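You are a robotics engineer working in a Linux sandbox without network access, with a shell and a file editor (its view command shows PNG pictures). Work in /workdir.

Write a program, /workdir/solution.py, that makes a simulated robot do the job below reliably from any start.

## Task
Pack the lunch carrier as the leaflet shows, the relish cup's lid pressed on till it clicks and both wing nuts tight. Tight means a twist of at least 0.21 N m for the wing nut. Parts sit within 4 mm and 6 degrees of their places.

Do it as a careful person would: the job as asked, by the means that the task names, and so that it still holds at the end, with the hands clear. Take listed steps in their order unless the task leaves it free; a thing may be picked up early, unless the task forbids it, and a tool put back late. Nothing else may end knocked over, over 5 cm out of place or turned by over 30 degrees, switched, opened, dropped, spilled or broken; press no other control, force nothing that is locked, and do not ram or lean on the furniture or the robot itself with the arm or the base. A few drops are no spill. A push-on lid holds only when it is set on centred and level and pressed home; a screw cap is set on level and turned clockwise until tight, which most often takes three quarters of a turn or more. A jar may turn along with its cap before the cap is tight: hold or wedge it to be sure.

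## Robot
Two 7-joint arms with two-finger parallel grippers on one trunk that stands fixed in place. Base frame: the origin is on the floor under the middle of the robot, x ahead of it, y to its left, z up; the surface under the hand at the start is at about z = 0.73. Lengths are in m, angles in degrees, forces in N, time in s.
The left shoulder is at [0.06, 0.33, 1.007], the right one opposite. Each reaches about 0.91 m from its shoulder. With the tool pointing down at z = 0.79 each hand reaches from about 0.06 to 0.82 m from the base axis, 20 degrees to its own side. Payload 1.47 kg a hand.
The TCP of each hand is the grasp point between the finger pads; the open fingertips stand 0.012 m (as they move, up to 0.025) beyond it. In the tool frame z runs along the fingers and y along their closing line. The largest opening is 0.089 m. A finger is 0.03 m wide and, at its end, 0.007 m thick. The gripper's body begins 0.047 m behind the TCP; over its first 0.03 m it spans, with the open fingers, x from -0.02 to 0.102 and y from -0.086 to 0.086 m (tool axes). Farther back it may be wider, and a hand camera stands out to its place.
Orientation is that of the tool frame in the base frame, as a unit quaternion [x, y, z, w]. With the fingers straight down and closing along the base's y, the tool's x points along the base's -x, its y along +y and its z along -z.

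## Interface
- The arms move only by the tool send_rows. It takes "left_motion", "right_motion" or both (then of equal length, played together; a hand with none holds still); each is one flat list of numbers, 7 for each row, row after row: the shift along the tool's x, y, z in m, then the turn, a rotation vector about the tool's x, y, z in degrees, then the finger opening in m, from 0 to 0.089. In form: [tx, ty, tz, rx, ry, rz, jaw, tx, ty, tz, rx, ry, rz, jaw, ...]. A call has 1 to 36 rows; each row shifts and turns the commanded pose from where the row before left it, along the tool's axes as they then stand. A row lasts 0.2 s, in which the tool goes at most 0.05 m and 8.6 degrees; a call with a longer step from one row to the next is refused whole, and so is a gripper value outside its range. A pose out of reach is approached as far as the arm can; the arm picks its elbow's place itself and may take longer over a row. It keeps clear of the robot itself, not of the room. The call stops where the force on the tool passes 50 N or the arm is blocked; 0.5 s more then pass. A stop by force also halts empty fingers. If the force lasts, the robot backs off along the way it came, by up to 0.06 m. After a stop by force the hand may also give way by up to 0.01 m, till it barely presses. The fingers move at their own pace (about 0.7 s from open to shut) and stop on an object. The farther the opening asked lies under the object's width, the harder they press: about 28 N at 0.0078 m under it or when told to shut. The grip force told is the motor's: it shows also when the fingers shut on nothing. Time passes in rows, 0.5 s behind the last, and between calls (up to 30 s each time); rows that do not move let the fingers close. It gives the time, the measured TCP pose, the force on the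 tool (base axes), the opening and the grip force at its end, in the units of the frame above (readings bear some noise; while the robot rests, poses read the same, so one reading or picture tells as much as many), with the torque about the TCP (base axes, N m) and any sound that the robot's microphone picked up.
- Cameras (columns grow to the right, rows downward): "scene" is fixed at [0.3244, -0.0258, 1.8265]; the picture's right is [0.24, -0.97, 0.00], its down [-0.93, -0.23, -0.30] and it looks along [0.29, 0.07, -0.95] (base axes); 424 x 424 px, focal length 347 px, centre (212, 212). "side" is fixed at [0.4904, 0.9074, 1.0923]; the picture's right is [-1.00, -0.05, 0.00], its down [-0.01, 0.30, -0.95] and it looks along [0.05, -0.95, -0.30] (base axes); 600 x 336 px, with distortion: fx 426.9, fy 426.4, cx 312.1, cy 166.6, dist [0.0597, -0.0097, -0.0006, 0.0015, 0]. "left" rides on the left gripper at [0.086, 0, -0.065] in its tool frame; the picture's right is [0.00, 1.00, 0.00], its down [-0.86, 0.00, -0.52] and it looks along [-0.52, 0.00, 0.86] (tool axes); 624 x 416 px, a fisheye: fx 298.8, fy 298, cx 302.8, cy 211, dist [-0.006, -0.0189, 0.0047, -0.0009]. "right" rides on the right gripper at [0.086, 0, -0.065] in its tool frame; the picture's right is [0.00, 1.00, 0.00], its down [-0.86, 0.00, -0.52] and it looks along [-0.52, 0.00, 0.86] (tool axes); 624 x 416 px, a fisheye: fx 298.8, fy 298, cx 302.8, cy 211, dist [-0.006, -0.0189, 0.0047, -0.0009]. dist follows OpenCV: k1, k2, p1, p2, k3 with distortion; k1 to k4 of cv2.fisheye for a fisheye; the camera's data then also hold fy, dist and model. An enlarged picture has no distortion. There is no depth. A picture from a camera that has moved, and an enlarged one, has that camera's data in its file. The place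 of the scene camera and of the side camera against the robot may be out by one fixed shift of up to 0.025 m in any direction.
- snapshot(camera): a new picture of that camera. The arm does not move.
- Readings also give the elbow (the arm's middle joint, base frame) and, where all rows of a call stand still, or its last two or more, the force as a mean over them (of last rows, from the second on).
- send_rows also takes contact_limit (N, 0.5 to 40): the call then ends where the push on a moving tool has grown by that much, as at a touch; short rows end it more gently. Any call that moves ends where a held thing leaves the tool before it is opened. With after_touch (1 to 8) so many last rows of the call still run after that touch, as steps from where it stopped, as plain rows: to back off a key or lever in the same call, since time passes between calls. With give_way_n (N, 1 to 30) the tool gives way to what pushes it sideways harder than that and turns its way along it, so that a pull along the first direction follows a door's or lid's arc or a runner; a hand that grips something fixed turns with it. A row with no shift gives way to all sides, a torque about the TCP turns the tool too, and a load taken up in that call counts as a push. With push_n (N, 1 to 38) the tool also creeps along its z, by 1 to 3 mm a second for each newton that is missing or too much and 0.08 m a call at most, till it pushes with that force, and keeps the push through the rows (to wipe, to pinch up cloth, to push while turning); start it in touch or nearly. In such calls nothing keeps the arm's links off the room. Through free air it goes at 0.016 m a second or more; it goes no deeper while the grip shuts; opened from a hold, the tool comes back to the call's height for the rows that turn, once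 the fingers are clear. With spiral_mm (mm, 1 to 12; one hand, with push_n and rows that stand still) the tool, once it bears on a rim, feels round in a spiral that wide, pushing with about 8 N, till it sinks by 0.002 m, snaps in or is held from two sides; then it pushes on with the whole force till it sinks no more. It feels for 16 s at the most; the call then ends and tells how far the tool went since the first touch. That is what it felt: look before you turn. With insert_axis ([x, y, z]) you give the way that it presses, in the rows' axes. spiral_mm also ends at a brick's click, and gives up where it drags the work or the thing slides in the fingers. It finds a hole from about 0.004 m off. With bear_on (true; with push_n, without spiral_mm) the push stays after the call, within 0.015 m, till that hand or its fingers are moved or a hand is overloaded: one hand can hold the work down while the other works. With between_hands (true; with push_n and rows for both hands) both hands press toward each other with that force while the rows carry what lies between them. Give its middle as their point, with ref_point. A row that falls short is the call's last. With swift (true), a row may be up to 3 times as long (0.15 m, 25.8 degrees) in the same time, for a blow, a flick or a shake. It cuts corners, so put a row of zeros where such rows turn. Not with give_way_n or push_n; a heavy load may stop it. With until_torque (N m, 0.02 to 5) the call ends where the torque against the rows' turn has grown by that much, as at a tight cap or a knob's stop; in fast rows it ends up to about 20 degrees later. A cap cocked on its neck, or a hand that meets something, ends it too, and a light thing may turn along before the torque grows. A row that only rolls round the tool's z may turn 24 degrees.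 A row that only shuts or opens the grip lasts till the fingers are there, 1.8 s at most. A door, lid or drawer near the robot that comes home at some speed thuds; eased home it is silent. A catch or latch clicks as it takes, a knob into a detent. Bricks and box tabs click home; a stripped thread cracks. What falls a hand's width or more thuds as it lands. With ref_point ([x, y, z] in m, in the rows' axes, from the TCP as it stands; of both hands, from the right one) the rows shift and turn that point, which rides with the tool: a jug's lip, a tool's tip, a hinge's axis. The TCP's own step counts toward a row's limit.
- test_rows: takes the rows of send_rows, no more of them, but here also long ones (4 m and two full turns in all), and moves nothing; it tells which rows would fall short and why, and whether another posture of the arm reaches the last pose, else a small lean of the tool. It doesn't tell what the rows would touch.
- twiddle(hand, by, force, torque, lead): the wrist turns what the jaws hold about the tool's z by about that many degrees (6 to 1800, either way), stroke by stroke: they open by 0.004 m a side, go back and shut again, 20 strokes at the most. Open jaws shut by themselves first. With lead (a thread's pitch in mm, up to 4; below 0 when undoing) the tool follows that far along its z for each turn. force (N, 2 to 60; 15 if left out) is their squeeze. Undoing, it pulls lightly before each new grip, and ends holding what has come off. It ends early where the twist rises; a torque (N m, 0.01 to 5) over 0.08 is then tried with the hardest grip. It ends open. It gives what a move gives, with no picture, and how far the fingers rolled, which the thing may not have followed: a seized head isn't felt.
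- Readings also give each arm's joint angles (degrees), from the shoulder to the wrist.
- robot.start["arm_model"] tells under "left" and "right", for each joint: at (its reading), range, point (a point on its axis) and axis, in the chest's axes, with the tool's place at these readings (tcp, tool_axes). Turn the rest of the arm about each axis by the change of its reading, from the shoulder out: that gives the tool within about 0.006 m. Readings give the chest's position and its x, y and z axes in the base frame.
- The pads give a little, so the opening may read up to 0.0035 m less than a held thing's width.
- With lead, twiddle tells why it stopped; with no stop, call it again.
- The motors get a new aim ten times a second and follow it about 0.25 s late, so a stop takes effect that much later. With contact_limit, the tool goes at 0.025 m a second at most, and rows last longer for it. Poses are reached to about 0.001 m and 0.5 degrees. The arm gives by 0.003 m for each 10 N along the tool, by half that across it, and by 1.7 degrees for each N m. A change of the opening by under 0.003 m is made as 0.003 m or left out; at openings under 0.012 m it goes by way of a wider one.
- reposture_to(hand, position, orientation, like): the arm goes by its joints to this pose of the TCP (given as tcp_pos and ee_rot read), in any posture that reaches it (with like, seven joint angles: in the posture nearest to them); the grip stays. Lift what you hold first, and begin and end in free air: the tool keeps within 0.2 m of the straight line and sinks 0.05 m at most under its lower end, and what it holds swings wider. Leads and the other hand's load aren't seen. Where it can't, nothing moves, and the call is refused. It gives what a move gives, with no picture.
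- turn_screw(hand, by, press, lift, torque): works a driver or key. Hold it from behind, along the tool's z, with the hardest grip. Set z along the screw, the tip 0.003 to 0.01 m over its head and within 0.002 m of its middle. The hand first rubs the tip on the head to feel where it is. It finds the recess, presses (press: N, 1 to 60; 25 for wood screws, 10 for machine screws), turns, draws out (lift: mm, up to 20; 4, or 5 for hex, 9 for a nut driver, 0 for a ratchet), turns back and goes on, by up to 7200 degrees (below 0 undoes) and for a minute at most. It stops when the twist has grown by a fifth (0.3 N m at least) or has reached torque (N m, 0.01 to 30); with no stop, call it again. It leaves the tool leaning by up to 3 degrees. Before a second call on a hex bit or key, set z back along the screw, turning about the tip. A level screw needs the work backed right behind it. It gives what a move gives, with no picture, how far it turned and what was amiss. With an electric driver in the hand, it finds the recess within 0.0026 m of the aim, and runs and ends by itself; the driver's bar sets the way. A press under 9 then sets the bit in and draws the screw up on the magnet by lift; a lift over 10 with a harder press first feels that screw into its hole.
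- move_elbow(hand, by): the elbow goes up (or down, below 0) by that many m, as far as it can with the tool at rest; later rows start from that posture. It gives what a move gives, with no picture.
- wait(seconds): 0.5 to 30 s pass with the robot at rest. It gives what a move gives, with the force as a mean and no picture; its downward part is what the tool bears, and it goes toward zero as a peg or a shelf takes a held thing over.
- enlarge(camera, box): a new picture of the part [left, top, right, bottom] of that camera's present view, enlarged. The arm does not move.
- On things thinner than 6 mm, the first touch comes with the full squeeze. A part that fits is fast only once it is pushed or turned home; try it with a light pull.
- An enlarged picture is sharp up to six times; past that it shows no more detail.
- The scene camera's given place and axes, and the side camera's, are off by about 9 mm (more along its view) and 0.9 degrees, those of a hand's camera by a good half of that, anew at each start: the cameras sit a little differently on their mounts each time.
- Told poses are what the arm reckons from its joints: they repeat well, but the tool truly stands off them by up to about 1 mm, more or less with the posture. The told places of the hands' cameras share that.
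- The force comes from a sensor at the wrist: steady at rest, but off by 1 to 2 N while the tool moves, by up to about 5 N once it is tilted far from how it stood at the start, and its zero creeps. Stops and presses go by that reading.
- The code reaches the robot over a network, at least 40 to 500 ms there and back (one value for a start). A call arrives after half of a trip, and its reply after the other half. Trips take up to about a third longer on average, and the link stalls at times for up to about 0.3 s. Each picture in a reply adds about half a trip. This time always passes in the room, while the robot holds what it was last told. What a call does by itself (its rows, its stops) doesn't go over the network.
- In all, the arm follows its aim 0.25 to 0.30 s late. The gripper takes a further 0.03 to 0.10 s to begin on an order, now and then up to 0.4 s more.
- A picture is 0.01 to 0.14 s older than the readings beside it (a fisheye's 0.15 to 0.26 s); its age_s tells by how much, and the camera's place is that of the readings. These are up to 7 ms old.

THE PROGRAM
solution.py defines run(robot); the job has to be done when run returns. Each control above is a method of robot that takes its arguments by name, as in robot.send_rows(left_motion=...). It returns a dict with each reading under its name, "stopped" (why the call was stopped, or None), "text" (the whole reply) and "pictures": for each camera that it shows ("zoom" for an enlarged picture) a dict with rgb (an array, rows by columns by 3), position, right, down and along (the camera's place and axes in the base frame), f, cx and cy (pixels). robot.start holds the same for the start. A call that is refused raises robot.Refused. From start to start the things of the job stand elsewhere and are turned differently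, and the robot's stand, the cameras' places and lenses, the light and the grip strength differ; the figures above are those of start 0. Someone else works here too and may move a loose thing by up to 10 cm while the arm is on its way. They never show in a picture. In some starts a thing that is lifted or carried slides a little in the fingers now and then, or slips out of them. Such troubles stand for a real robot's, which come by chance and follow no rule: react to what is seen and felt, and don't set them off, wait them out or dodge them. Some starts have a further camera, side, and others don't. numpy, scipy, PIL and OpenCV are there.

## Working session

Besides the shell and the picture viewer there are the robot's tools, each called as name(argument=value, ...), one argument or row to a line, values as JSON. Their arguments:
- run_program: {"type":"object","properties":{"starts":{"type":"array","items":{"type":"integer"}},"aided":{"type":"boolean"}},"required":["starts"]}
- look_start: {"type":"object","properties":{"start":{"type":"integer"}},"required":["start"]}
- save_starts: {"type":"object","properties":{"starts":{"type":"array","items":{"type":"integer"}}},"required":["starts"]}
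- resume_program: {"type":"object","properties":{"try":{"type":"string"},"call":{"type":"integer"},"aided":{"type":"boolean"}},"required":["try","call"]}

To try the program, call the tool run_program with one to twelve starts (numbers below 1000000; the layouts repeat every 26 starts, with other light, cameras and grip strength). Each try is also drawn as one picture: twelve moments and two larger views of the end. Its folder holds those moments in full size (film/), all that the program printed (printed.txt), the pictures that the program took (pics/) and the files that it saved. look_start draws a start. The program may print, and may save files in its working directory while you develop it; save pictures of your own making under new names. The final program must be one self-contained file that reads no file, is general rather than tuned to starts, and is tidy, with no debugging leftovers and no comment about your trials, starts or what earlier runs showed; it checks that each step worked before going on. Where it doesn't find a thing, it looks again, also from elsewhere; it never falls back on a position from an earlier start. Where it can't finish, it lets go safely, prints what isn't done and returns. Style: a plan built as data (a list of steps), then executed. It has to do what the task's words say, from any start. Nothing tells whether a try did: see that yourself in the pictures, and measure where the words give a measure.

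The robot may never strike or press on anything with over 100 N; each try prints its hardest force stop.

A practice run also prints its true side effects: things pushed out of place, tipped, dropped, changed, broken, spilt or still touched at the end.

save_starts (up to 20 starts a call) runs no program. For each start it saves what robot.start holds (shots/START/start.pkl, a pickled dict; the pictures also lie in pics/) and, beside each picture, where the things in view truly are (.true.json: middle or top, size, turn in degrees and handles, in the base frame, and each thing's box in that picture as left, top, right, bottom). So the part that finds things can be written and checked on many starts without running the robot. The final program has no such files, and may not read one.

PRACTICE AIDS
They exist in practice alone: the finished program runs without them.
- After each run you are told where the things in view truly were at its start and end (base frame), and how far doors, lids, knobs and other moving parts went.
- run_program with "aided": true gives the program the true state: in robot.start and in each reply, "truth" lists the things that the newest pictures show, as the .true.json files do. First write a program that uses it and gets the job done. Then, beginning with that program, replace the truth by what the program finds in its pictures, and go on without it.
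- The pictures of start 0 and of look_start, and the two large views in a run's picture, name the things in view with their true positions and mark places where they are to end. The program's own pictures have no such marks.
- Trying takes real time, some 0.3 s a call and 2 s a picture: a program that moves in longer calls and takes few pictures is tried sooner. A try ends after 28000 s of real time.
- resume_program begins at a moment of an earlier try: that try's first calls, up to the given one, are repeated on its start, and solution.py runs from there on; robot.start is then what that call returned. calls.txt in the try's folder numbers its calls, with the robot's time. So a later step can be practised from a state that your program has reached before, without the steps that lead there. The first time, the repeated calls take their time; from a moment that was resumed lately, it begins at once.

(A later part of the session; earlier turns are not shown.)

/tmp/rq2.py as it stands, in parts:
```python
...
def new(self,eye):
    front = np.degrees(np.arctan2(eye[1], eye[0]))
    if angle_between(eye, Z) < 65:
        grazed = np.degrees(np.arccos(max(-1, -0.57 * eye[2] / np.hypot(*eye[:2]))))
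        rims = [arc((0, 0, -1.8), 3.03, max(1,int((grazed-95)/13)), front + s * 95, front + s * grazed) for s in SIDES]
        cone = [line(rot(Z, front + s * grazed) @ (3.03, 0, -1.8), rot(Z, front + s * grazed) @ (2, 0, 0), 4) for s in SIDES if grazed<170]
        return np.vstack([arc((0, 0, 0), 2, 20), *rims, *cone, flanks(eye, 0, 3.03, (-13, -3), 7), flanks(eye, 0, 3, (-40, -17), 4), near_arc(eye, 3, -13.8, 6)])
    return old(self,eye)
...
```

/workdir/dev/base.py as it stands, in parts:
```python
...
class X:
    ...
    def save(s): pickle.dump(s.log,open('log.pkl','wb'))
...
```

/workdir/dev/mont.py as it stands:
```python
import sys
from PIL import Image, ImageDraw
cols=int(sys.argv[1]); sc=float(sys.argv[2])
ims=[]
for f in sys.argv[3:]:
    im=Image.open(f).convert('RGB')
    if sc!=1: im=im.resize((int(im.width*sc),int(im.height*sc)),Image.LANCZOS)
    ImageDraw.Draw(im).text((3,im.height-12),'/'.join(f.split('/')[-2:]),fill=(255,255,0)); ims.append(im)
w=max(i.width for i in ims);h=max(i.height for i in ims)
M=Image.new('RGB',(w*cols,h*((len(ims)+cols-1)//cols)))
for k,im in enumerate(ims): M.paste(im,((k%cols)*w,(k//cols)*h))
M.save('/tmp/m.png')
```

run_program(
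  starts=[179,180,181,182,183,184,185,186,187,188,189,190],
)

```text
start 179: the program ran to its end; ended at 1912 s after 1114 calls; force stops 0; side effects: none; picture: runs/049_start179/film.png
truly, at the start (base frame, m): carrier frame middle [0.553, 0.109, 0.83], turned 12.0 degrees; blue lunch pan middle [0.56, -0.29, 0.759], turned 0.0 degrees; yellow lunch pan middle [0.55, 0.505, 0.759], turned -138.0 degrees; green lunch pan middle [0.522, -0.113, 0.759], turned 23.0 degrees; red lunch pan middle [0.506, 0.31, 0.759], turned -174.0 degrees; relish cup middle [0.735, 0.32, 0.75], turned -90.0 degrees; lunch pan lid middle [0.733, 0.435, 0.751], turned -90.0 degrees; carrier handle middle [0.735, -0.16, 0.778], turned -90.0 degrees; relish cup lid middle [0.735, 0.238, 0.744], turned -90.0 degrees; wing nut middle [0.773, -0.23, 0.745], turned 62.0 degrees; wing nut middle [0.656, -0.205, 0.745], turned 37.0 degrees; parts board middle [0.63, -0.215, 0.734], turned -90.0 degrees; parts board middle [0.63, 0.355, 0.734], turned -90.0 degrees
truly, at the end (base frame, m): carrier frame middle [0.553, 0.112, 0.83], turned 10.0 degrees; blue lunch pan middle [0.553, 0.111, 0.757], turned 10.0 degrees; yellow lunch pan middle [0.553, 0.111, 0.795], turned -170.0 degrees; green lunch pan middle [0.554, 0.112, 0.833], turned 10.0 degrees; red lunch pan middle [0.553, 0.111, 0.871], turned -170.0 degrees; relish cup middle [0.552, 0.111, 0.871], turned -54.0 degrees; lunch pan lid middle [0.553, 0.109, 0.9], turned 167.0 degrees; carrier handle middle [0.553, 0.112, 0.925], turned -171.0 degrees; relish cup lid middle [0.552, 0.111, 0.88], turned -53.0 degrees; wing nut middle [0.48, 0.1, 0.929], turned 72.0 degrees; wing nut middle [0.626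, 0.125, 0.929], turned -170.0 degrees; parts board middle [0.63, 0.355, 0.734], turned -90.0 degrees; parts board middle [0.63, -0.215, 0.734], turned -90.0 degrees
truly, parts that move: second towel arm turns from 0 (shut) to 122 (open) degrees: 77 at the start, 77 to 77 on the way, 77 at the end
The carrier is packed and both wing nuts are tight.

start 180: the program ran to its end; ended at 1434 s after 976 calls; force stops 0; side effects: none; picture: runs/049_start180/film.png
truly, at the start (base frame, m): carrier frame middle [0.579, 0.035, 0.83], turned -2.0 degrees; blue lunch pan middle [0.509, -0.36, 0.759], turned -10.0 degrees; yellow lunch pan middle [0.514, 0.439, 0.759], turned -62.0 degrees; green lunch pan middle [0.528, -0.208, 0.759], turned 4.0 degrees; red lunch pan middle [0.529, 0.247, 0.759], turned -175.0 degrees; relish cup middle [0.733, 0.267, 0.75], turned -90.0 degrees; lunch pan lid middle [0.731, 0.382, 0.751], turned -90.0 degrees; carrier handle middle [0.735, -0.21, 0.778], turned -90.0 degrees; relish cup lid middle [0.733, 0.185, 0.744], turned -90.0 degrees; wing nut middle [0.776, -0.318, 0.745], turned 142.0 degrees; wing nut middle [0.76, -0.365, 0.747], turned -90.0 degrees; parts board middle [0.628, 0.302, 0.734], turned -90.0 degrees; parts board middle [0.63, -0.265, 0.734], turned -90.0 degrees
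truly, at the end (base frame, m): carrier frame middle [0.578, 0.037, 0.83], turned -8.0 degrees; blue lunch pan middle [0.578, 0.035, 0.758], turned -8.0 degrees; yellow lunch pan middle [0.578, 0.037, 0.796], turned -9.0 degrees; green lunch pan middle [0.579, 0.036, 0.834], turned -8.0 degrees; red lunch pan middle [0.579, 0.037, 0.872], turned 172.0 degrees; relish cup middle [0.58, 0.038, 0.872], turned -77.0 degrees; lunch pan lid middle [0.579, 0.037, 0.901], turned 103.0 degrees; carrier handle middle [0.579, 0.037, 0.925], turned 172.0 degrees; relish cup lid middle [0.58, 0.038, 0.881], turned -56.0 degrees; wing nut middle [0.651, 0.026, 0.929], turned 31.0 degrees; wing nut middle [0.505, 0.047, 0.931], turned 149.0 degrees; parts board middle [0.628, 0.302, 0.734], turned -90.0 degrees; parts board middle [0.63, -0.265, 0.734], turned -90.0 degrees
truly, parts that move: brown carton back wall turns from 90 (shut) to 0 (open) degrees: 178 at the start, 178 to 178 on the way, 178 at the end; brown carton back bottom flap turns from 90 (shut) to 0 (open) degrees: 0 at the start, 0 to 0 on the way, 0 at the end; second towel arm turns from 0 (shut) to 122 (open) degrees: 77 at the start, 77 to 77 on the way, 77 at the end; third towel arm turns from 0 (shut) to 122 (open) degrees: 117 at the start, 117 to 117 on the way, 117 at the end
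The carrier is packed and both wing nuts are tight.

start 181: the program ran to its end; ended at 2097 s after 1119 calls; force stops 0; side effects: none; picture: runs/049_start181/film.png
truly, at the start (base frame, m): carrier frame middle [0.543, 0.086, 0.83], turned 104.0 degrees; blue lunch pan middle [0.59, -0.311, 0.759], turned 29.0 degrees; yellow lunch pan middle [0.56, 0.43, 0.759], turned 0.0 degrees; green lunch pan middle [0.56, -0.14, 0.759], turned 0.0 degrees; red lunch pan middle [0.56, 0.28, 0.759], turned 0.0 degrees; relish cup middle [0.735, 0.32, 0.75], turned -90.0 degrees; lunch pan lid middle [0.733, 0.435, 0.751], turned -90.0 degrees; carrier handle middle [0.735, -0.16, 0.778], turned -90.0 degrees; relish cup lid middle [0.735, 0.238, 0.744], turned -90.0 degrees; wing nut middle [0.785, -0.259, 0.745], turned -109.0 degrees; wing nut middle [0.76, -0.315, 0.747], turned -90.0 degrees; parts board middle [0.63, -0.215, 0.734], turned -90.0 degrees; parts board middle [0.63, 0.355, 0.734], turned -90.0 degrees
truly, at the end (base frame, m): carrier frame middle [0.542, 0.088, 0.83], turned 101.0 degrees; blue lunch pan middle [0.543, 0.087, 0.757], turned -79.0 degrees; yellow lunch pan middle [0.543, 0.088, 0.795], turned -79.0 degrees; green lunch pan middle [0.542, 0.087, 0.833], turned -79.0 degrees; red lunch pan middle [0.543, 0.088, 0.871], turned -79.0 degrees; relish cup middle [0.543, 0.087, 0.871], turned -54.0 degrees; lunch pan lid middle [0.542, 0.088, 0.9], turned 127.0 degrees; carrier handle middle [0.542, 0.088, 0.925], turned -78.0 degrees; relish cup lid middle [0.543, 0.087, 0.88], turned -33.0 degrees; wing nut middle [0.557, 0.015, 0.929], turned 136.0 degrees; wing nut middle [0.528, 0.16, 0.929], turned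 -36.0 degrees; parts board middle [0.63, 0.355, 0.734], turned -90.0 degrees; parts board middle [0.63, -0.215, 0.734], turned -90.0 degrees
truly, parts that move: brown carton back bottom flap turns from 90 (shut) to 0 (open) degrees: 0 at the start, 0 to 0 on the way, 0 at the end; brown carton front bottom flap turns from 90 (shut) to 0 (open) degrees: 0 at the start, 0 to 0 on the way, 0 at the end; brown carton left bottom flap turns from 90 (shut) to 0 (open) degrees: 0 at the start, 0 to 0 on the way, 0 at the end; second towel arm turns from 0 (shut) to 122 (open) degrees: 77 at the start, 77 to 77 on the way, 77 at the end
Could not thread the yellow pan on the rods: the left hand gets no hold of the yellow pan.
Could not set the first wing nut on a rod: the right arm was stopped: stopped in row 15 (right hand): the held thing left the tool; the commanded pose is now the measured one.
The carrier is packed and both wing nuts are tight.

start 182: the program ran to its end; ended at 1894 s after 1047 calls; force stops 0; side effects: none; picture: runs/049_start182/film.png
truly, at the start (base frame, m): carrier frame middle [0.586, -0.031, 0.83], turned -96.0 degrees; blue lunch pan middle [0.529, -0.406, 0.759], turned 154.0 degrees; yellow lunch pan middle [0.504, 0.374, 0.759], turned -144.0 degrees; green lunch pan middle [0.56, -0.24, 0.759], turned 0.0 degrees; red lunch pan middle [0.56, 0.18, 0.759], turned 0.0 degrees; relish cup middle [0.748, 0.238, 0.75], turned 87.0 degrees; lunch pan lid middle [0.733, 0.335, 0.751], turned -90.0 degrees; carrier handle middle [0.735, -0.26, 0.778], turned -90.0 degrees; relish cup lid middle [0.735, 0.138, 0.744], turned -90.0 degrees; wing nut middle [0.722, -0.376, 0.745], turned 38.0 degrees; wing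 nut middle [0.694, -0.328, 0.745], turned -32.0 degrees; parts board middle [0.63, 0.255, 0.734], turned -90.0 degrees; parts board middle [0.63, -0.315, 0.734], turned -90.0 degrees
truly, at the end (base frame, m): carrier frame middle [0.588, -0.031, 0.83], turned -97.0 degrees; blue lunch pan middle [0.589, -0.031, 0.757], turned -98.0 degrees; yellow lunch pan middle [0.589, -0.032, 0.795], turned 83.0 degrees; green lunch pan middle [0.588, -0.031, 0.833], turned 83.0 degrees; red lunch pan middle [0.589, -0.031, 0.871], turned -97.0 degrees; relish cup middle [0.589, -0.031, 0.871], turned 126.0 degrees; lunch pan lid middle [0.587, -0.03, 0.9], turned 169.0 degrees; carrier handle middle [0.588, -0.031, 0.925], turned -97.0 degrees; relish cup lid middle [0.589, -0.031, 0.88], turned -91.0 degrees; wing nut middle [0.578, -0.105, 0.929], turned 120.0 degrees; wing nut middle [0.597, 0.042, 0.929], turned 36.0 degrees; parts board middle [0.631, -0.315, 0.734], turned -90.0 degrees; parts board middle [0.63, 0.255, 0.734], turned -90.0 degrees
truly, parts that move: second towel arm turns from 0 (shut) to 122 (open) degrees: 77 at the start, 77 to 77 on the way, 77 at the end
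The carrier is packed and both wing nuts are tight.

start 183: the program ran to its end; ended at 1389 s after 875 calls; force stops 0; side effects: none; picture: runs/049_start183/film.png
truly, at the start (base frame, m): carrier frame middle [0.572, 0.125, 0.83], turned -107.0 degrees; blue lunch pan middle [0.518, -0.248, 0.759], turned 20.0 degrees; yellow lunch pan middle [0.529, 0.549, 0.759], turned 152.0 degrees; green lunch pan middle [0.568, -0.062, 0.759], turned -174.0 degrees; red lunch pan middle [0.507, 0.347, 0.759], turned -35.0 degrees; relish cup middle [0.741, 0.366, 0.75], turned -91.0 degrees; lunch pan lid middle [0.741, 0.481, 0.751], turned -91.0 degrees; carrier handle middle [0.735, -0.11, 0.778], turned -90.0 degrees; relish cup lid middle [0.739, 0.284, 0.744], turned -91.0 degrees; wing nut middle [0.754, -0.254, 0.745], turned -122.0 degrees; wing nut middle [0.784, -0.19, 0.745], turned 141.0 degrees; parts board middle [0.636, 0.403, 0.734], turned -91.0 degrees
truly, at the end (base frame, m): carrier frame middle [0.571, 0.124, 0.83], turned -107.0 degrees; blue lunch pan middle [0.572, 0.123, 0.757], turned -107.0 degrees; yellow lunch pan middle [0.57, 0.124, 0.795], turned 73.0 degrees; green lunch pan middle [0.572, 0.124, 0.833], turned -107.0 degrees; red lunch pan middle [0.571, 0.124, 0.871], turned -107.0 degrees; relish cup middle [0.57, 0.124, 0.871], turned 179.0 degrees; lunch pan lid middle [0.571, 0.124, 0.9], turned 153.0 degrees; carrier handle middle [0.572, 0.125, 0.925], turned -107.0 degrees; relish cup lid middle [0.57, 0.124, 0.88], turned -74.0 degrees; wing nut middle [0.863, -0.133, 0.737], turned 118.0 degrees; wing nut middle [0.543, 0.424, 0.745], turned 46.0 degrees; parts board middle [0.636, 0.403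, 0.734], turned -91.0 degrees
truly, parts that move: brown carton back bottom flap turns from 90 (shut) to 0 (open) degrees: 0 at the start, 0 to 0 on the way, 0 at the end; brown carton front bottom flap turns from 90 (shut) to 0 (open) degrees: 0 at the start, 0 to 0 on the way, 0 at the end; brown carton left bottom flap turns from 90 (shut) to 0 (open) degrees: 0 at the start, 0 to 0 on the way, 0 at the end; second towel arm turns from 0 (shut) to 122 (open) degrees: 77 at the start, 77 to 77 on the way, 77 at the end
Could not thread the red pan on the rods: the red pan does not go over the rods.
Could not set the relish cup in the red pan: the relish cup is no longer where it was.
Could not set the relish cup in the red pan: the left arm was stopped: stopped in row 4 (left hand): the held thing left the tool; the commanded pose is now the measured one.
Could not set the first wing nut on a rod: a rod is not where it was.
Could not set the first wing nut on a rod: the first wing nut is not in the fingers as it was.
Could not set the first wing nut on a rod: the left arm was stopped: stopped in row 25 (left hand): the held thing left the tool; the commanded pose is now the measured one.
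Could not set the first wing nut on a rod: the right arm was stopped: stopped in row 7 (right hand): the held thing left the tool; the commanded pose is now the measured one.
Could not set the first wing nut on a rod: there is no free way to take the first wing nut.
Could not set the first wing nut on a rod: there is no free way to take the first wing nut.
Could not set the first wing nut on a rod: there is no free way to take the first wing nut.
Could not set the first wing nut on a rod: there is no free way to take the first wing nut.
Could not set the first wing nut on a rod: there is no free way to take the first wing nut.
Could not set the first wing nut on a rod: there is no free way to take the first wing nut.
Not done: set the first wing nut on a rod; spin the first wing nut down; set the second wing nut on the other rod; spin the second wing nut down; tighten the first wing nut; tighten the second wing nut.

start 184: the program ran to its end; ended at 1894 s after 1143 calls; force stops 0; side effects: none; picture: runs/049_start184/film.png
truly, at the start (base frame, m): carrier frame middle [0.542, 0.107, 0.83], turned -96.0 degrees; blue lunch pan middle [0.541, -0.226, 0.759], turned 178.0 degrees; yellow lunch pan middle [0.508, 0.547, 0.759], turned 91.0 degrees; green lunch pan middle [0.543, -0.098, 0.759], turned 1.0 degrees; red lunch pan middle [0.546, 0.336, 0.759], turned -4.0 degrees; relish cup middle [0.724, 0.363, 0.75], turned -94.0 degrees; lunch pan lid middle [0.731, 0.478, 0.751], turned -94.0 degrees; carrier handle middle [0.735, -0.11, 0.778], turned -90.0 degrees; relish cup lid middle [0.718, 0.281, 0.744], turned -94.0 degrees; wing nut middle [0.666, -0.238, 0.745], turned 60.0 degrees; wing nut middle [0.675, -0.167, 0.745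], turned -130.0 degrees; parts board middle [0.622, 0.406, 0.734], turned -94.0 degrees; parts board middle [0.63, -0.165, 0.734], turned -90.0 degrees
truly, at the end (base frame, m): carrier frame middle [0.543, 0.106, 0.83], turned -95.0 degrees; blue lunch pan middle [0.544, 0.107, 0.757], turned 85.0 degrees; yellow lunch pan middle [0.543, 0.105, 0.795], turned 85.0 degrees; green lunch pan middle [0.544, 0.106, 0.833], turned -95.0 degrees; red lunch pan middle [0.543, 0.105, 0.871], turned -95.0 degrees; relish cup middle [0.544, 0.105, 0.871], turned 146.0 degrees; lunch pan lid middle [0.543, 0.106, 0.9], turned 106.0 degrees; carrier handle middle [0.544, 0.106, 0.925], turned -95.0 degrees; relish cup lid middle [0.544, 0.105, 0.88], turned -76.0 degrees; wing nut middle [0.536, 0.033, 0.929], turned 131.0 degrees; wing nut middle [0.549, 0.18, 0.929], turned -139.0 degrees; parts board middle [0.622, 0.406, 0.734], turned -94.0 degrees
truly, parts that move: second towel arm turns from 0 (shut) to 122 (open) degrees: 77 at the start, 77 to 77 on the way, 77 at the end
Could not thread the green pan on the rods: the left arm was stopped: stopped in row 6 (left hand): the held thing left the tool; the commanded pose is now the measured one.
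Could not set the second wing nut on the other rod: the second wing nut is not in the fingers as it was.
Could not set the second wing nut on the other rod: the second wing nut is not in the fingers as it was.
Could not look over the table and find the frame: the right arm was stopped: stopped in row 1 (right hand): the held thing left the tool; the commanded pose is now the measured one.
The carrier is packed and both wing nuts are tight.

start 185: the program ran to its end; ended at 1868 s after 1086 calls; force stops 0; side effects: none; picture: runs/049_start185/film.png
truly, at the start (base frame, m): carrier frame middle [0.535, -0.014, 0.83], turned 108.0 degrees; blue lunch pan middle [0.532, -0.399, 0.759], turned -4.0 degrees; yellow lunch pan middle [0.522, 0.399, 0.759], turned -103.0 degrees; green lunch pan middle [0.537, -0.221, 0.759], turned -155.0 degrees; red lunch pan middle [0.545, 0.192, 0.759], turned -166.0 degrees; relish cup middle [0.735, 0.22, 0.75], turned -90.0 degrees; lunch pan lid middle [0.733, 0.335, 0.751], turned -90.0 degrees; carrier handle middle [0.735, -0.26, 0.778], turned -90.0 degrees; relish cup lid middle [0.735, 0.138, 0.744], turned -90.0 degrees; wing nut middle [0.654, -0.376, 0.745], turned -7.0 degrees; wing nut middle [0.787, -0.296, 0.745], turned -172.0 degrees; parts board middle [0.63, 0.255, 0.734], turned -90.0 degrees; parts board middle [0.63, -0.315, 0.734], turned -90.0 degrees
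truly, at the end (base frame, m): carrier frame middle [0.535, -0.011, 0.83], turned 106.0 degrees; blue lunch pan middle [0.536, -0.011, 0.757], turned 107.0 degrees; yellow lunch pan middle [0.536, -0.012, 0.795], turned 106.0 degrees; green lunch pan middle [0.536, -0.012, 0.833], turned 106.0 degrees; red lunch pan middle [0.536, -0.011, 0.871], turned 106.0 degrees; relish cup middle [0.537, -0.012, 0.871], turned -32.0 degrees; lunch pan lid middle [0.536, -0.012, 0.9], turned 88.0 degrees; carrier handle middle [0.536, -0.011, 0.925], turned -74.0 degrees; relish cup lid middle [0.537, -0.012, 0.88], turned -53.0 degrees; wing nut middle [0.556, -0.082, 0.929], turned 151.0 degrees; wing nut middle [0.514, 0.06, 0.929], turned 8.0 degrees; parts board middle [0.63, -0.315, 0.734], turned -90.0 degrees; parts board middle [0.63, 0.255, 0.734], turned -90.0 degrees
truly, parts that move: second towel arm turns from 0 (shut) to 122 (open) degrees: 77 at the start, 77 to 77 on the way, 77 at the end
Could not thread the red pan on the rods: the red pan is no longer where it was.
Could not set the lid on the relish cup: the relish cup lid is not in the fingers as it was.
Could not set the second wing nut on the other rod: a rod is not where it was.
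The carrier is packed and both wing nuts are tight.

start 186: the program ran to its end; ended at 1948 s after 983 calls; force stops 0; side effects: none; picture: runs/049_start186/film.png
truly, at the start (base frame, m): carrier frame middle [0.55, -0.076, 0.83], turned -105.0 degrees; blue lunch pan middle [0.537, -0.465, 0.759], turned 61.0 degrees; yellow lunch pan middle [0.562, 0.319, 0.759], turned 111.0 degrees; green lunch pan middle [0.56, -0.29, 0.759], turned 0.0 degrees; red lunch pan middle [0.559, 0.136, 0.759], turned -1.0 degrees; relish cup middle [0.735, 0.173, 0.75], turned -91.0 degrees; lunch pan lid middle [0.735, 0.288, 0.751], turned -91.0 degrees; carrier handle middle [0.735, -0.31, 0.778], turned -90.0 degrees; relish cup lid middle [0.733, 0.091, 0.744], turned -91.0 degrees; wing nut middle [0.691, -0.415, 0.745], turned -40.0 degrees; wing nut middle [0.784, -0.398, 0.745], turned 95.0 degrees; parts board middle [0.63, 0.209, 0.734], turned -91.0 degrees
truly, at the end (base frame, m): carrier frame middle [0.552, -0.077, 0.83], turned -108.0 degrees; blue lunch pan middle [0.553, -0.078, 0.757], turned 72.0 degrees; yellow lunch pan middle [0.553, -0.078, 0.795], turned -108.0 degrees; green lunch pan middle [0.553, -0.076, 0.833], turned 72.0 degrees; red lunch pan middle [0.553, -0.077, 0.871], turned 72.0 degrees; relish cup middle [0.553, -0.078, 0.871], turned -95.0 degrees; lunch pan lid middle [0.551, -0.077, 0.9], turned -95.0 degrees; carrier handle middle [0.553, -0.077, 0.925], turned -108.0 degrees; relish cup lid middle [0.553, -0.078, 0.88], turned -94.0 degrees; wing nut middle [0.575, -0.007, 0.929], turned 27.0 degrees; wing nut middle [0.529, -0.148, 0.929], turned 144.0 degrees; parts board middle [0.631,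 -0.365, 0.734], turned -90.0 degrees
truly, parts that move: brown carton left bottom flap turns from 90 (shut) to 0 (open) degrees: 0 at the start, 0 to 0 on the way, 0 at the end; brown carton back wall turns from 90 (shut) to 0 (open) degrees: 178 at the start, 178 to 178 on the way, 178 at the end; brown carton back bottom flap turns from 90 (shut) to 0 (open) degrees: 0 at the start, 0 to 0 on the way, 0 at the end; second towel arm turns from 0 (shut) to 122 (open) degrees: 77 at the start, 77 to 77 on the way, 77 at the end
The carrier is packed and both wing nuts are tight.

start 187: the program ran to its end; ended at 2203 s after 1345 calls; force stops 0; side effects: none; picture: runs/049_start187/film.png
truly, at the start (base frame, m): carrier frame middle [0.59, -0.08, 0.83], turned -90.0 degrees; blue lunch pan middle [0.56, -0.44, 0.759], turned 0.0 degrees; yellow lunch pan middle [0.505, 0.332, 0.759], turned -56.0 degrees; green lunch pan middle [0.53, -0.273, 0.759], turned -152.0 degrees; red lunch pan middle [0.545, 0.13, 0.759], turned -3.0 degrees; relish cup middle [0.722, 0.161, 0.75], turned -93.0 degrees; lunch pan lid middle [0.727, 0.276, 0.751], turned -93.0 degrees; carrier handle middle [0.735, -0.31, 0.778], turned -90.0 degrees; relish cup lid middle [0.718, 0.079, 0.744], turned -93.0 degrees; wing nut middle [0.792, -0.401, 0.745], turned 42.0 degrees; wing nut middle [0.684, -0.463, 0.745], turned -96.0 degrees; parts board middle [0.619, 0.202, 0.734], turned -93.0 degrees
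truly, at the end (base frame, m): carrier frame middle [0.589, -0.077, 0.83], turned -92.0 degrees; blue lunch pan middle [0.59, -0.077, 0.757], turned 88.0 degrees; yellow lunch pan middle [0.588, -0.077, 0.795], turned 88.0 degrees; green lunch pan middle [0.588, -0.077, 0.833], turned -92.0 degrees; red lunch pan middle [0.589, -0.078, 0.871], turned 88.0 degrees; relish cup middle [0.588, -0.079, 0.871], turned -21.0 degrees; lunch pan lid middle [0.587, -0.078, 0.9], turned 125.0 degrees; carrier handle middle [0.589, -0.078, 0.925], turned -93.0 degrees; relish cup lid middle [0.588, -0.079, 0.88], turned -115.0 degrees; wing nut middle [0.586, -0.151, 0.929], turned -168.0 degrees; wing nut middle [0.592, -0.003, 0.929], turned -15.0 degrees; parts board middle [0.63, -0.365, 0.734], turned -90.0 degrees
truly, parts that move: second towel arm turns from 0 (shut) to 122 (open) degrees: 77 at the start, 77 to 77 on the way, 77 at the end; third towel arm turns from 0 (shut) to 122 (open) degrees: 117 at the start, 117 to 117 on the way, 117 at the end; lowest towel arm turns from 0 (shut) to 122 (open) degrees: 42 at the start, 42 to 42 on the way, 42 at the end
Could not thread the yellow pan on the rods: the yellow pan does not sit as it should.
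Could not thread the green pan on the rods: the green pan does not sit as it should.
Could not thread the red pan on the rods: the red pan does not sit as it should.
Could not set the relish cup in the red pan: the left arm was stopped: stopped in row 7 (left hand): the held thing left the tool; the commanded pose is now the measured one.
The carrier is packed and both wing nuts are tight.

start 188: the program ran to its end; ended at 1708 s after 1126 calls; force stops 0; side effects: none; picture: runs/049_start188/film.png
truly, at the start (base frame, m): carrier frame middle [0.59, 0.013, 0.83], turned -83.0 degrees; blue lunch pan middle [0.588, -0.349, 0.759], turned 91.0 degrees; yellow lunch pan middle [0.51, 0.429, 0.759], turned 137.0 degrees; green lunch pan middle [0.53, -0.188, 0.759], turned 178.0 degrees; red lunch pan middle [0.56, 0.23, 0.759], turned 0.0 degrees; relish cup middle [0.77, 0.29, 0.75], turned -90.0 degrees; lunch pan lid middle [0.733, 0.385, 0.751], turned -90.0 degrees; carrier handle middle [0.735, -0.21, 0.778], turned -90.0 degrees; relish cup lid middle [0.735, 0.188, 0.744], turned -90.0 degrees; wing nut middle [0.649, -0.225, 0.745], turned -40.0 degrees; wing nut middle [0.76, -0.365, 0.747], turned -90.0 degrees; parts board middle [0.63, -0.265, 0.734], turned -90.0 degrees; parts board middle [0.63, 0.305, 0.734], turned -90.0 degrees
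truly, at the end (base frame, m): carrier frame middle [0.588, 0.013, 0.83], turned -82.0 degrees; blue lunch pan middle [0.589, 0.014, 0.757], turned -82.0 degrees; yellow lunch pan middle [0.589, 0.014, 0.795], turned -82.0 degrees; green lunch pan middle [0.589, 0.013, 0.833], turned -82.0 degrees; red lunch pan middle [0.589, 0.013, 0.871], turned -82.0 degrees; relish cup middle [0.589, 0.013, 0.871], turned -57.0 degrees; lunch pan lid middle [0.589, 0.014, 0.9], turned 91.0 degrees; carrier handle middle [0.589, 0.014, 0.925], turned -82.0 degrees; relish cup lid middle [0.589, 0.013, 0.88], turned -50.0 degrees; wing nut middle [0.599, -0.06, 0.929], turned 140.0 degrees; wing nut middle [0.578, 0.087, 0.929], turned -21.0 degrees; parts board middle [0.634, 0.305, 0.734], turned -89.0 degrees; parts board middle [0.63, -0.265, 0.734], turned -90.0 degrees
truly, parts that move: second towel arm turns from 0 (shut) to 122 (open) degrees: 77 at the start, 77 to 77 on the way, 77 at the end; third towel arm turns from 0 (shut) to 122 (open) degrees: 117 at the start, 117 to 117 on the way, 117 at the end
Could not set the relish cup in the red pan: the left arm was stopped: stopped in row 6 (left hand): the held thing left the tool; the commanded pose is now the measured one.
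Could not set the second wing nut on the other rod: the second wing nut is no longer where it was.
Could not set the second wing nut on the other rod: the right arm was stopped: stopped in row 20 (right hand): the held thing left the tool; the commanded pose is now the measured one.
The carrier is packed and both wing nuts are tight.

start 189: the program ran to its end; ended at 1762 s after 1035 calls; force stops 0; side effects: none; picture: runs/049_start189/film.png
truly, at the start (base frame, m): carrier frame middle [0.555, -0.083, 0.83], turned 29.0 degrees; blue lunch pan middle [0.56, -0.44, 0.759], turned 0.0 degrees; yellow lunch pan middle [0.53, 0.352, 0.759], turned 13.0 degrees; green lunch pan middle [0.56, -0.29, 0.759], turned 0.0 degrees; red lunch pan middle [0.507, 0.136, 0.759], turned 5.0 degrees; relish cup middle [0.724, 0.154, 0.75], turned -93.0 degrees; lunch pan lid middle [0.728, 0.269, 0.751], turned -93.0 degrees; carrier handle middle [0.735, -0.31, 0.778], turned -90.0 degrees; relish cup lid middle [0.72, 0.072, 0.744], turned -93.0 degrees; wing nut middle [0.791, -0.397, 0.745], turned 76.0 degrees; wing nut middle [0.693, -0.382, 0.745], turned -127.0 degrees; parts board middle [0.621, 0.194, 0.734], turned -93.0 degrees; parts board middle [0.63, -0.365, 0.734], turned -90.0 degrees
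truly, at the end (base frame, m): carrier frame middle [0.554, -0.083, 0.83], turned 23.0 degrees; blue lunch pan middle [0.555, -0.083, 0.757], turned 23.0 degrees; yellow lunch pan middle [0.555, -0.083, 0.795], turned 23.0 degrees; green lunch pan middle [0.555, -0.083, 0.833], turned 23.0 degrees; red lunch pan middle [0.555, -0.083, 0.871], turned 23.0 degrees; relish cup middle [0.554, -0.083, 0.871], turned -59.0 degrees; lunch pan lid middle [0.554, -0.083, 0.9], turned -58.0 degrees; carrier handle middle [0.554, -0.083, 0.925], turned -157.0 degrees; relish cup lid middle [0.554, -0.083, 0.88], turned -60.0 degrees; wing nut middle [0.486, -0.112, 0.929], turned -137.0 degrees; wing nut middle [0.622, -0.054, 0.929], turned 156.0 degrees; parts board middle [0.63, -0.365, 0.734], turned -90.0 degrees
truly, parts that move: second towel arm turns from 0 (shut) to 122 (open) degrees: 77 at the start, 77 to 77 on the way, 77 at the end; lowest towel arm turns from 0 (shut) to 122 (open) degrees: 42 at the start, 42 to 42 on the way, 42 at the end
Could not set the first wing nut on a rod: the rods do not stand where they should.
The carrier is packed and both wing nuts are tight.

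start 190: the program ran to its end; ended at 1681 s after 1104 calls; force stops 0; side effects: none; picture: runs/049_start190/film.png
truly, at the start (base frame, m): carrier frame middle [0.578, -0.047, 0.83], turned -98.0 degrees; blue lunch pan middle [0.525, -0.383, 0.759], turned 2.0 degrees; yellow lunch pan middle [0.533, 0.351, 0.759], turned 83.0 degrees; green lunch pan middle [0.56, -0.24, 0.759], turned 0.0 degrees; red lunch pan middle [0.56, 0.18, 0.759], turned 0.0 degrees; relish cup middle [0.735, 0.22, 0.75], turned -90.0 degrees; lunch pan lid middle [0.733, 0.335, 0.751], turned -90.0 degrees; carrier handle middle [0.735, -0.26, 0.778], turned -90.0 degrees; relish cup lid middle [0.735, 0.138, 0.744], turned -90.0 degrees; wing nut middle [0.747, -0.399, 0.745], turned -7.0 degrees; wing nut middle [0.691, -0.325, 0.745], turned 65.0 degrees; parts board middle [0.63, 0.255, 0.734], turned -90.0 degrees; parts board middle [0.63, -0.315, 0.734], turned -90.0 degrees
truly, at the end (base frame, m): carrier frame middle [0.579, -0.048, 0.83], turned -99.0 degrees; blue lunch pan middle [0.58, -0.047, 0.757], turned 81.0 degrees; yellow lunch pan middle [0.579, -0.049, 0.795], turned -99.0 degrees; green lunch pan middle [0.579, -0.048, 0.833], turned 81.0 degrees; red lunch pan middle [0.578, -0.048, 0.871], turned 81.0 degrees; relish cup middle [0.579, -0.046, 0.871], turned -52.0 degrees; lunch pan lid middle [0.576, -0.049, 0.9], turned -171.0 degrees; carrier handle middle [0.579, -0.048, 0.925], turned -99.0 degrees; relish cup lid middle [0.579, -0.046, 0.88], turned -72.0 degrees; wing nut middle [0.567, -0.121, 0.929], turned 135.0 degrees; wing nut middle [0.59, 0.025, 0.929], turned 40.0 degrees; parts board middle [0.63, -0.316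, 0.734], turned -90.0 degrees; parts board middle [0.63, 0.255, 0.734], turned -90.0 degrees
truly, parts that move: second towel arm turns from 0 (shut) to 122 (open) degrees: 77 at the start, 77 to 77 on the way, 77 at the end; third towel arm turns from 0 (shut) to 122 (open) degrees: 117 at the start, 117 to 117 on the way, 117 at the end
The carrier is packed and both wing nuts are tight.
```

```bash
cd /workdir; cmp solution.py /tmp/final_049.py && echo same; cmp solution.py runs/049_start190/solution.py && echo same_as_run; ls runs/049_start183 runs/049_start183/film; ls runs/049_start183/pics | tail -30
```

```text
same
same_as_run
runs/049_start183:
calls.txt
film
film.png
pics
printed.txt
solution.py

runs/049_start183/film:
00_0s.png
01_49s.png
02_104s.png
03_147s.png
04_237s.png
05_329s.png
06_509s.png
07_704s.png
08_866s.png
09_1013s.png
10_1247s.png
11_1389s.png
895_left.json
895_left.png
901_right.json
901_right.png
905_right.json
905_right.png
906_zoom.json
906_zoom.png
910_right.json
910_right.png
911_zoom.json
911_zoom.png
912_zoom.json
912_zoom.png
913_zoom.json
913_zoom.png
914_zoom.json
914_zoom.png
915_zoom.json
915_zoom.png
916_zoom.json
916_zoom.png
922_left.json
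922_left.png
928_right.json
928_right.png
932_right.json
932_right.png
933_zoom.json
933_zoom.png
```

View /workdir/runs/049_start183/film.png

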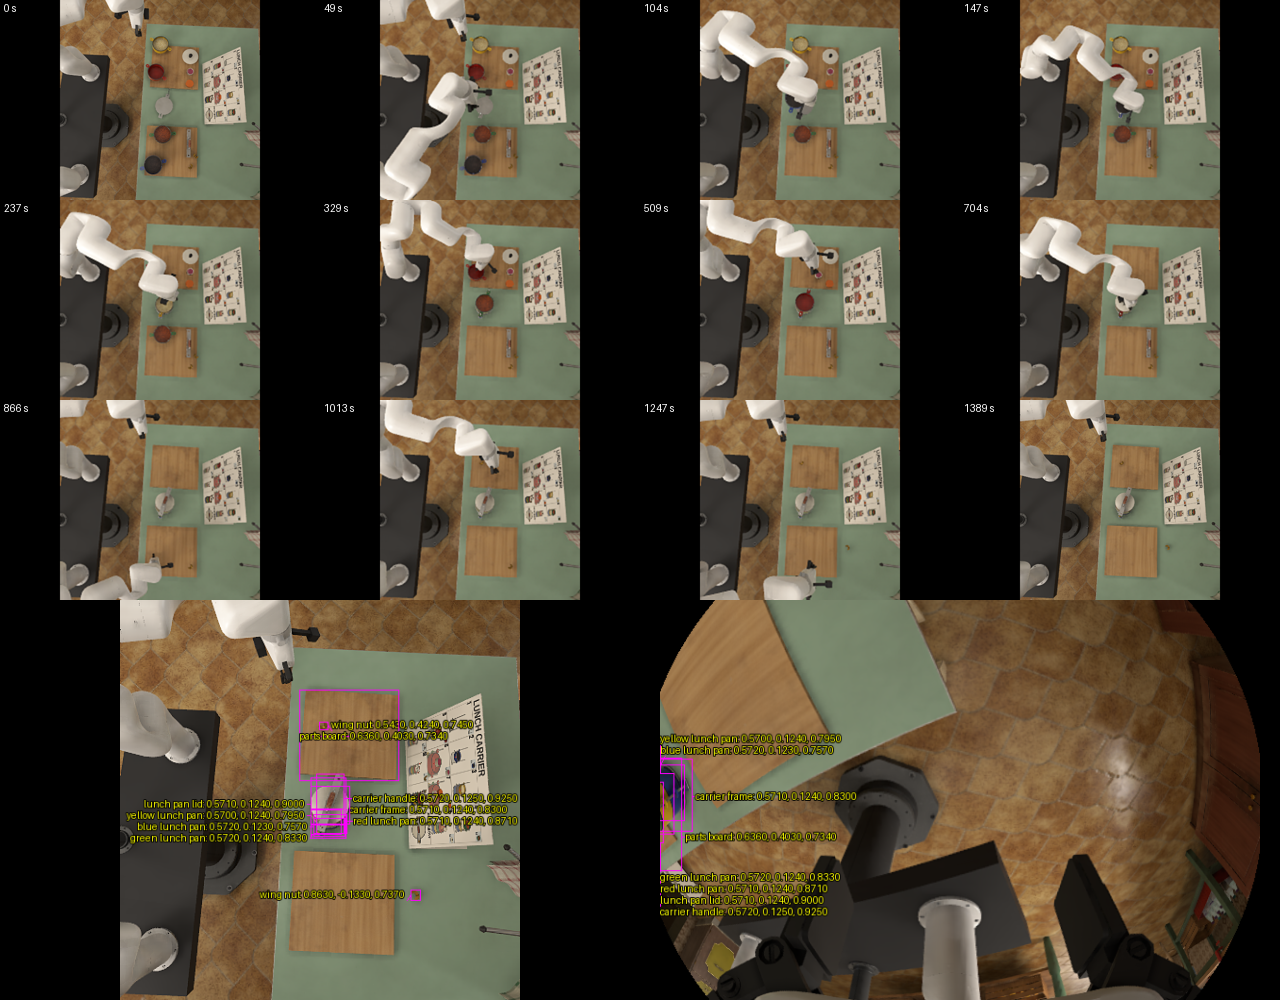

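View /workdir/runs/049_start180/film.png

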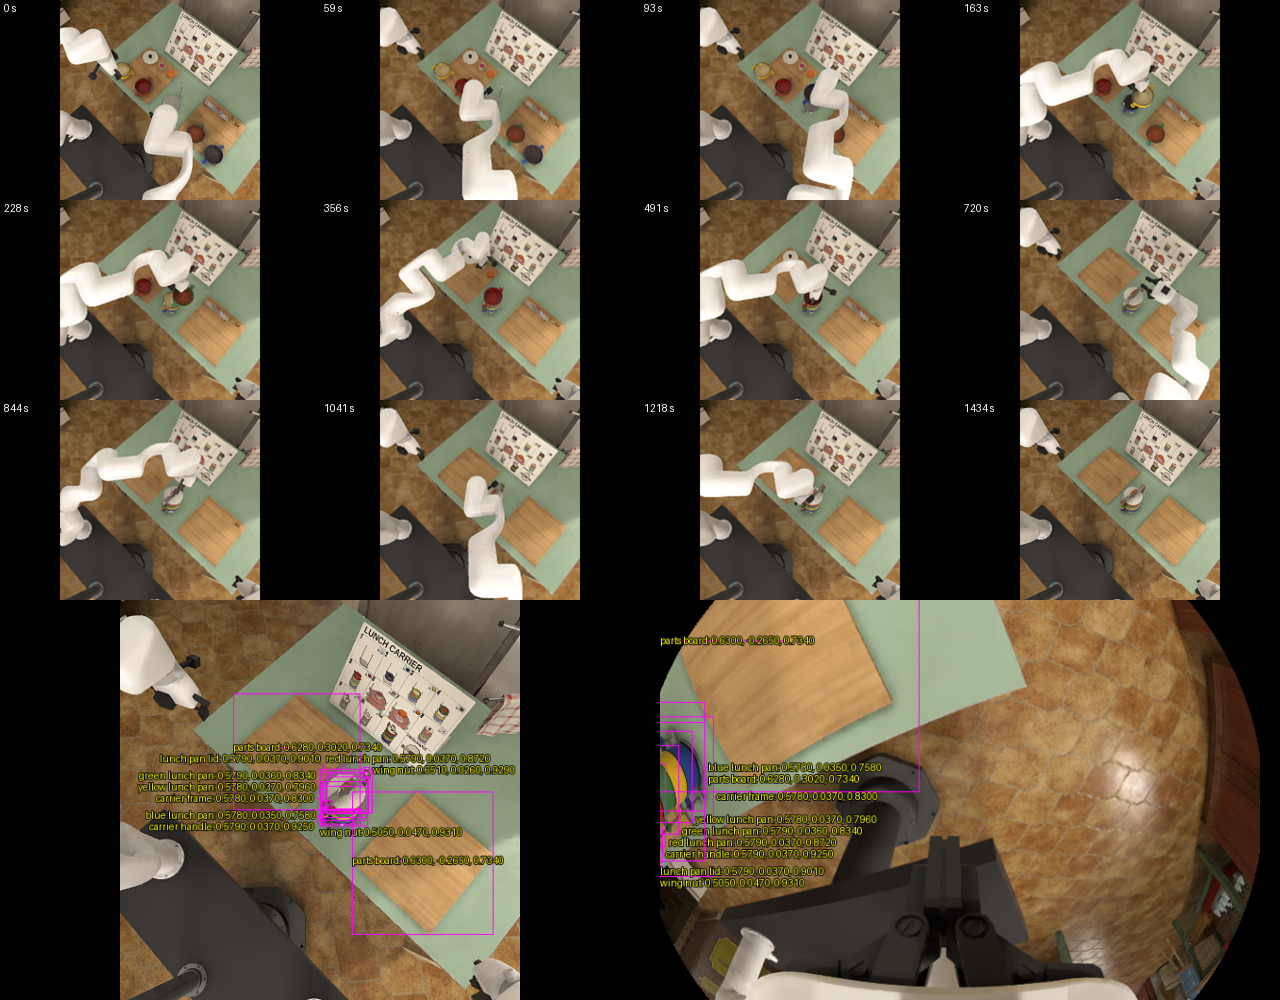

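```bash
cd /workdir; python - <<'E'
from PIL import Image, ImageDraw
ims=[]
import glob
for s in [179,181,182,184,185,186,187,188,189,190]:
    f=sorted(glob.glob(f'runs/049_start{s}/film/11_*'))[0]
    im=Image.open(f).convert('RGB'); im=im.resize((380,int(380*im.height/im.width)),Image.LANCZOS)
    ImageDraw.Draw(im).text((4,4),str(s),fill=(255,255,0)); ims.append(im)
w,h=380,max(i.height for i in ims)
M=Image.new('RGB',(w*5,h*2))
for k,im in enumerate(ims): M.paste(im,((k%5)*w,(k//5)*h))
M.save('/tmp/ends.png')
E
cat dev/nuts.py | head -50; cat dev/lib.py | head -70; python dev/mont.py 4 0.6 runs/049_start183/pics/{901_right,905_right,910_right,906_zoom,911_zoom,912_zoom,913_zoom,914_zoom,915_zoom,916_zoom,928_right,933_zoom}.png
```

```text
exec(open('/workdir/dev/lib.py').read())
import re,json
class R: pass
r=R(); r.start=pickle.load(open('/workdir/shots/7/start.pkl','rb'))
def bite(at,g):
    tool=g.at@pose(fingertip(0.032)*Z)
    return -max(carry(inv(tool),grid([16*s],(-1.9,1.9),(10,14))*MM)[:,2].min() for s in SIDES)*1000
def test(tag,at,frame):
    job=Job(r); job.places={FRAME:frame}
    for p,h in zip(PANS+[PAN_LID,HANDLE],(7,45,83,121,157.5,155)): job.places[p]=frame@pose(h*MM*Z); job.packed.append(p)
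    nut=NUTS[0]; job.places[nut]=at
    goals=[frame@level(np.array([s*ROD_X,0,ROD_TOP-NUT_ENTRY])*MM,y) for s in SIDES for y in range(0,360,15)]
    t=time.time(); out=f"{tag} {P6(at)} roll {np.degrees(np.arcsin(at[2,0])):.0f} low {foot_of(nut,at)[2]*1000:.1f} | "
    try:
        h,g,k=job.choose(nut,wing_grips(1.6),goals,0.03); out+=f"direct {h.side} bite {bite(at,g):.1f} lean {180-tilt_of(at@g.at):.0f} cost {g.cost:.1f}"
    except OutOfReach:
        try:
            h,g,k=job.choose(nut,moving_grips,[at],0.04); out+=f"MOVE {h.side} open {g.opening*1000:.0f} lean {180-tilt_of(at@g.at):.0f} cost {g.cost:.1f} sink {g.sink*1000:.0f} tool {P6(at@g.at)}"
        except OutOfReach: out+="!!!!! none"
    print(out,f"{time.time()-t:.1f}s")
if __name__=='__main__':
  for run in sys.argv[1:]:
    V=load(run); seen=[]
    frame=None
    for n,v in sorted(V.items()):
        for name,(q,T,_) in v.rec['fits'].items():
            if 'nut' in name and q>.7 and T[2,3]<.76 and np.linalg.norm(v.eye-T[:3,3])<.26 and all(gap(T,S)[0]>.005 or gap(T,S)[1]>10 for S in seen):
                seen.append(T); test(f"{run[4:]} {n}",T,level((.55,0,.73),90))
import glob,pickle,sys,time
from PIL import Image, ImageDraw
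for f in sorted(glob.glob('/workdir/src/*.py')): exec(compile(open(f).read(),f,'exec'))
np.set_printoptions(suppress=True,linewidth=200,precision=2)
def draw(view,P,col=(0,255,255),im=None):
    if im is None: im=view.rgb.copy()
    for u,v in view.project(P[:,:3]):
        if abs(u)<1e4 and abs(v)<1e4: cv2.circle(im,(int(round(u)),int(round(v))),1,col,-1)
    return im
def sheet(ims,cols,sc=1,labels=None,out='/tmp/m.png'):
    ims=[Image.fromarray(i) for i in ims]
    if sc!=1: ims=[i.resize((int(i.width*sc),int(i.height*sc)),Image.LANCZOS) for i in ims]
    w=max(i.width for i in ims);h=max(i.height for i in ims)
    M=Image.new('RGB',(w*cols,h*((len(ims)+cols-1)//cols)))
    for k,im in enumerate(ims):
        if labels: ImageDraw.Draw(im).text((3,3),str(labels[k]),fill=(255,255,0))
        M.paste(im,((k%cols)*w,(k//cols)*h))
    M.save(out)
def load(run):
    out={}
    for r in pickle.load(open(f'/workdir/runs/{run}/views.pkl','rb')):
        p=dict(r['picture'],rgb=cv2.imdecode(r['picture']['rgb'],1)); v=View(p,r['mount'],r['opening']); v.rec=r; out[r['n']]=v
    return out
def P6(T): return f"{(T[:3,3]*1000).round(2)} y{yaw_of(T):.2f} t{tilt_of(T):.1f}"
def V6(T): return untwist(T)*[1e3,1e3,1e3,57.3,57.3,57.3]
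import json,os
def pic(run,name):
    f=glob.glob(f'/workdir/runs/{run}/pics/{name:03d}_*.png')[0]
    return dict(json.load(open(f[:-4]+'.json')),rgb=np.array(Image.open(f).convert('RGB')))
def mounts(run):
    z=sorted(int(os.path.basename(f).split('_')[0]) for f in glob.glob(f'/workdir/runs/{run}/pics/*_zoom.png'))[:2]
    return {s:find_mount([View(pic(run,n),CAMERA_MOUNT,0.05)])[0] for s,n in zip(('left','right'),z)}
def overlay(v,part,T,im=None,col=(0,255,255)): return draw(v,carry(T,seen_outline(part,T,v)[:,:3]),col,im)
```

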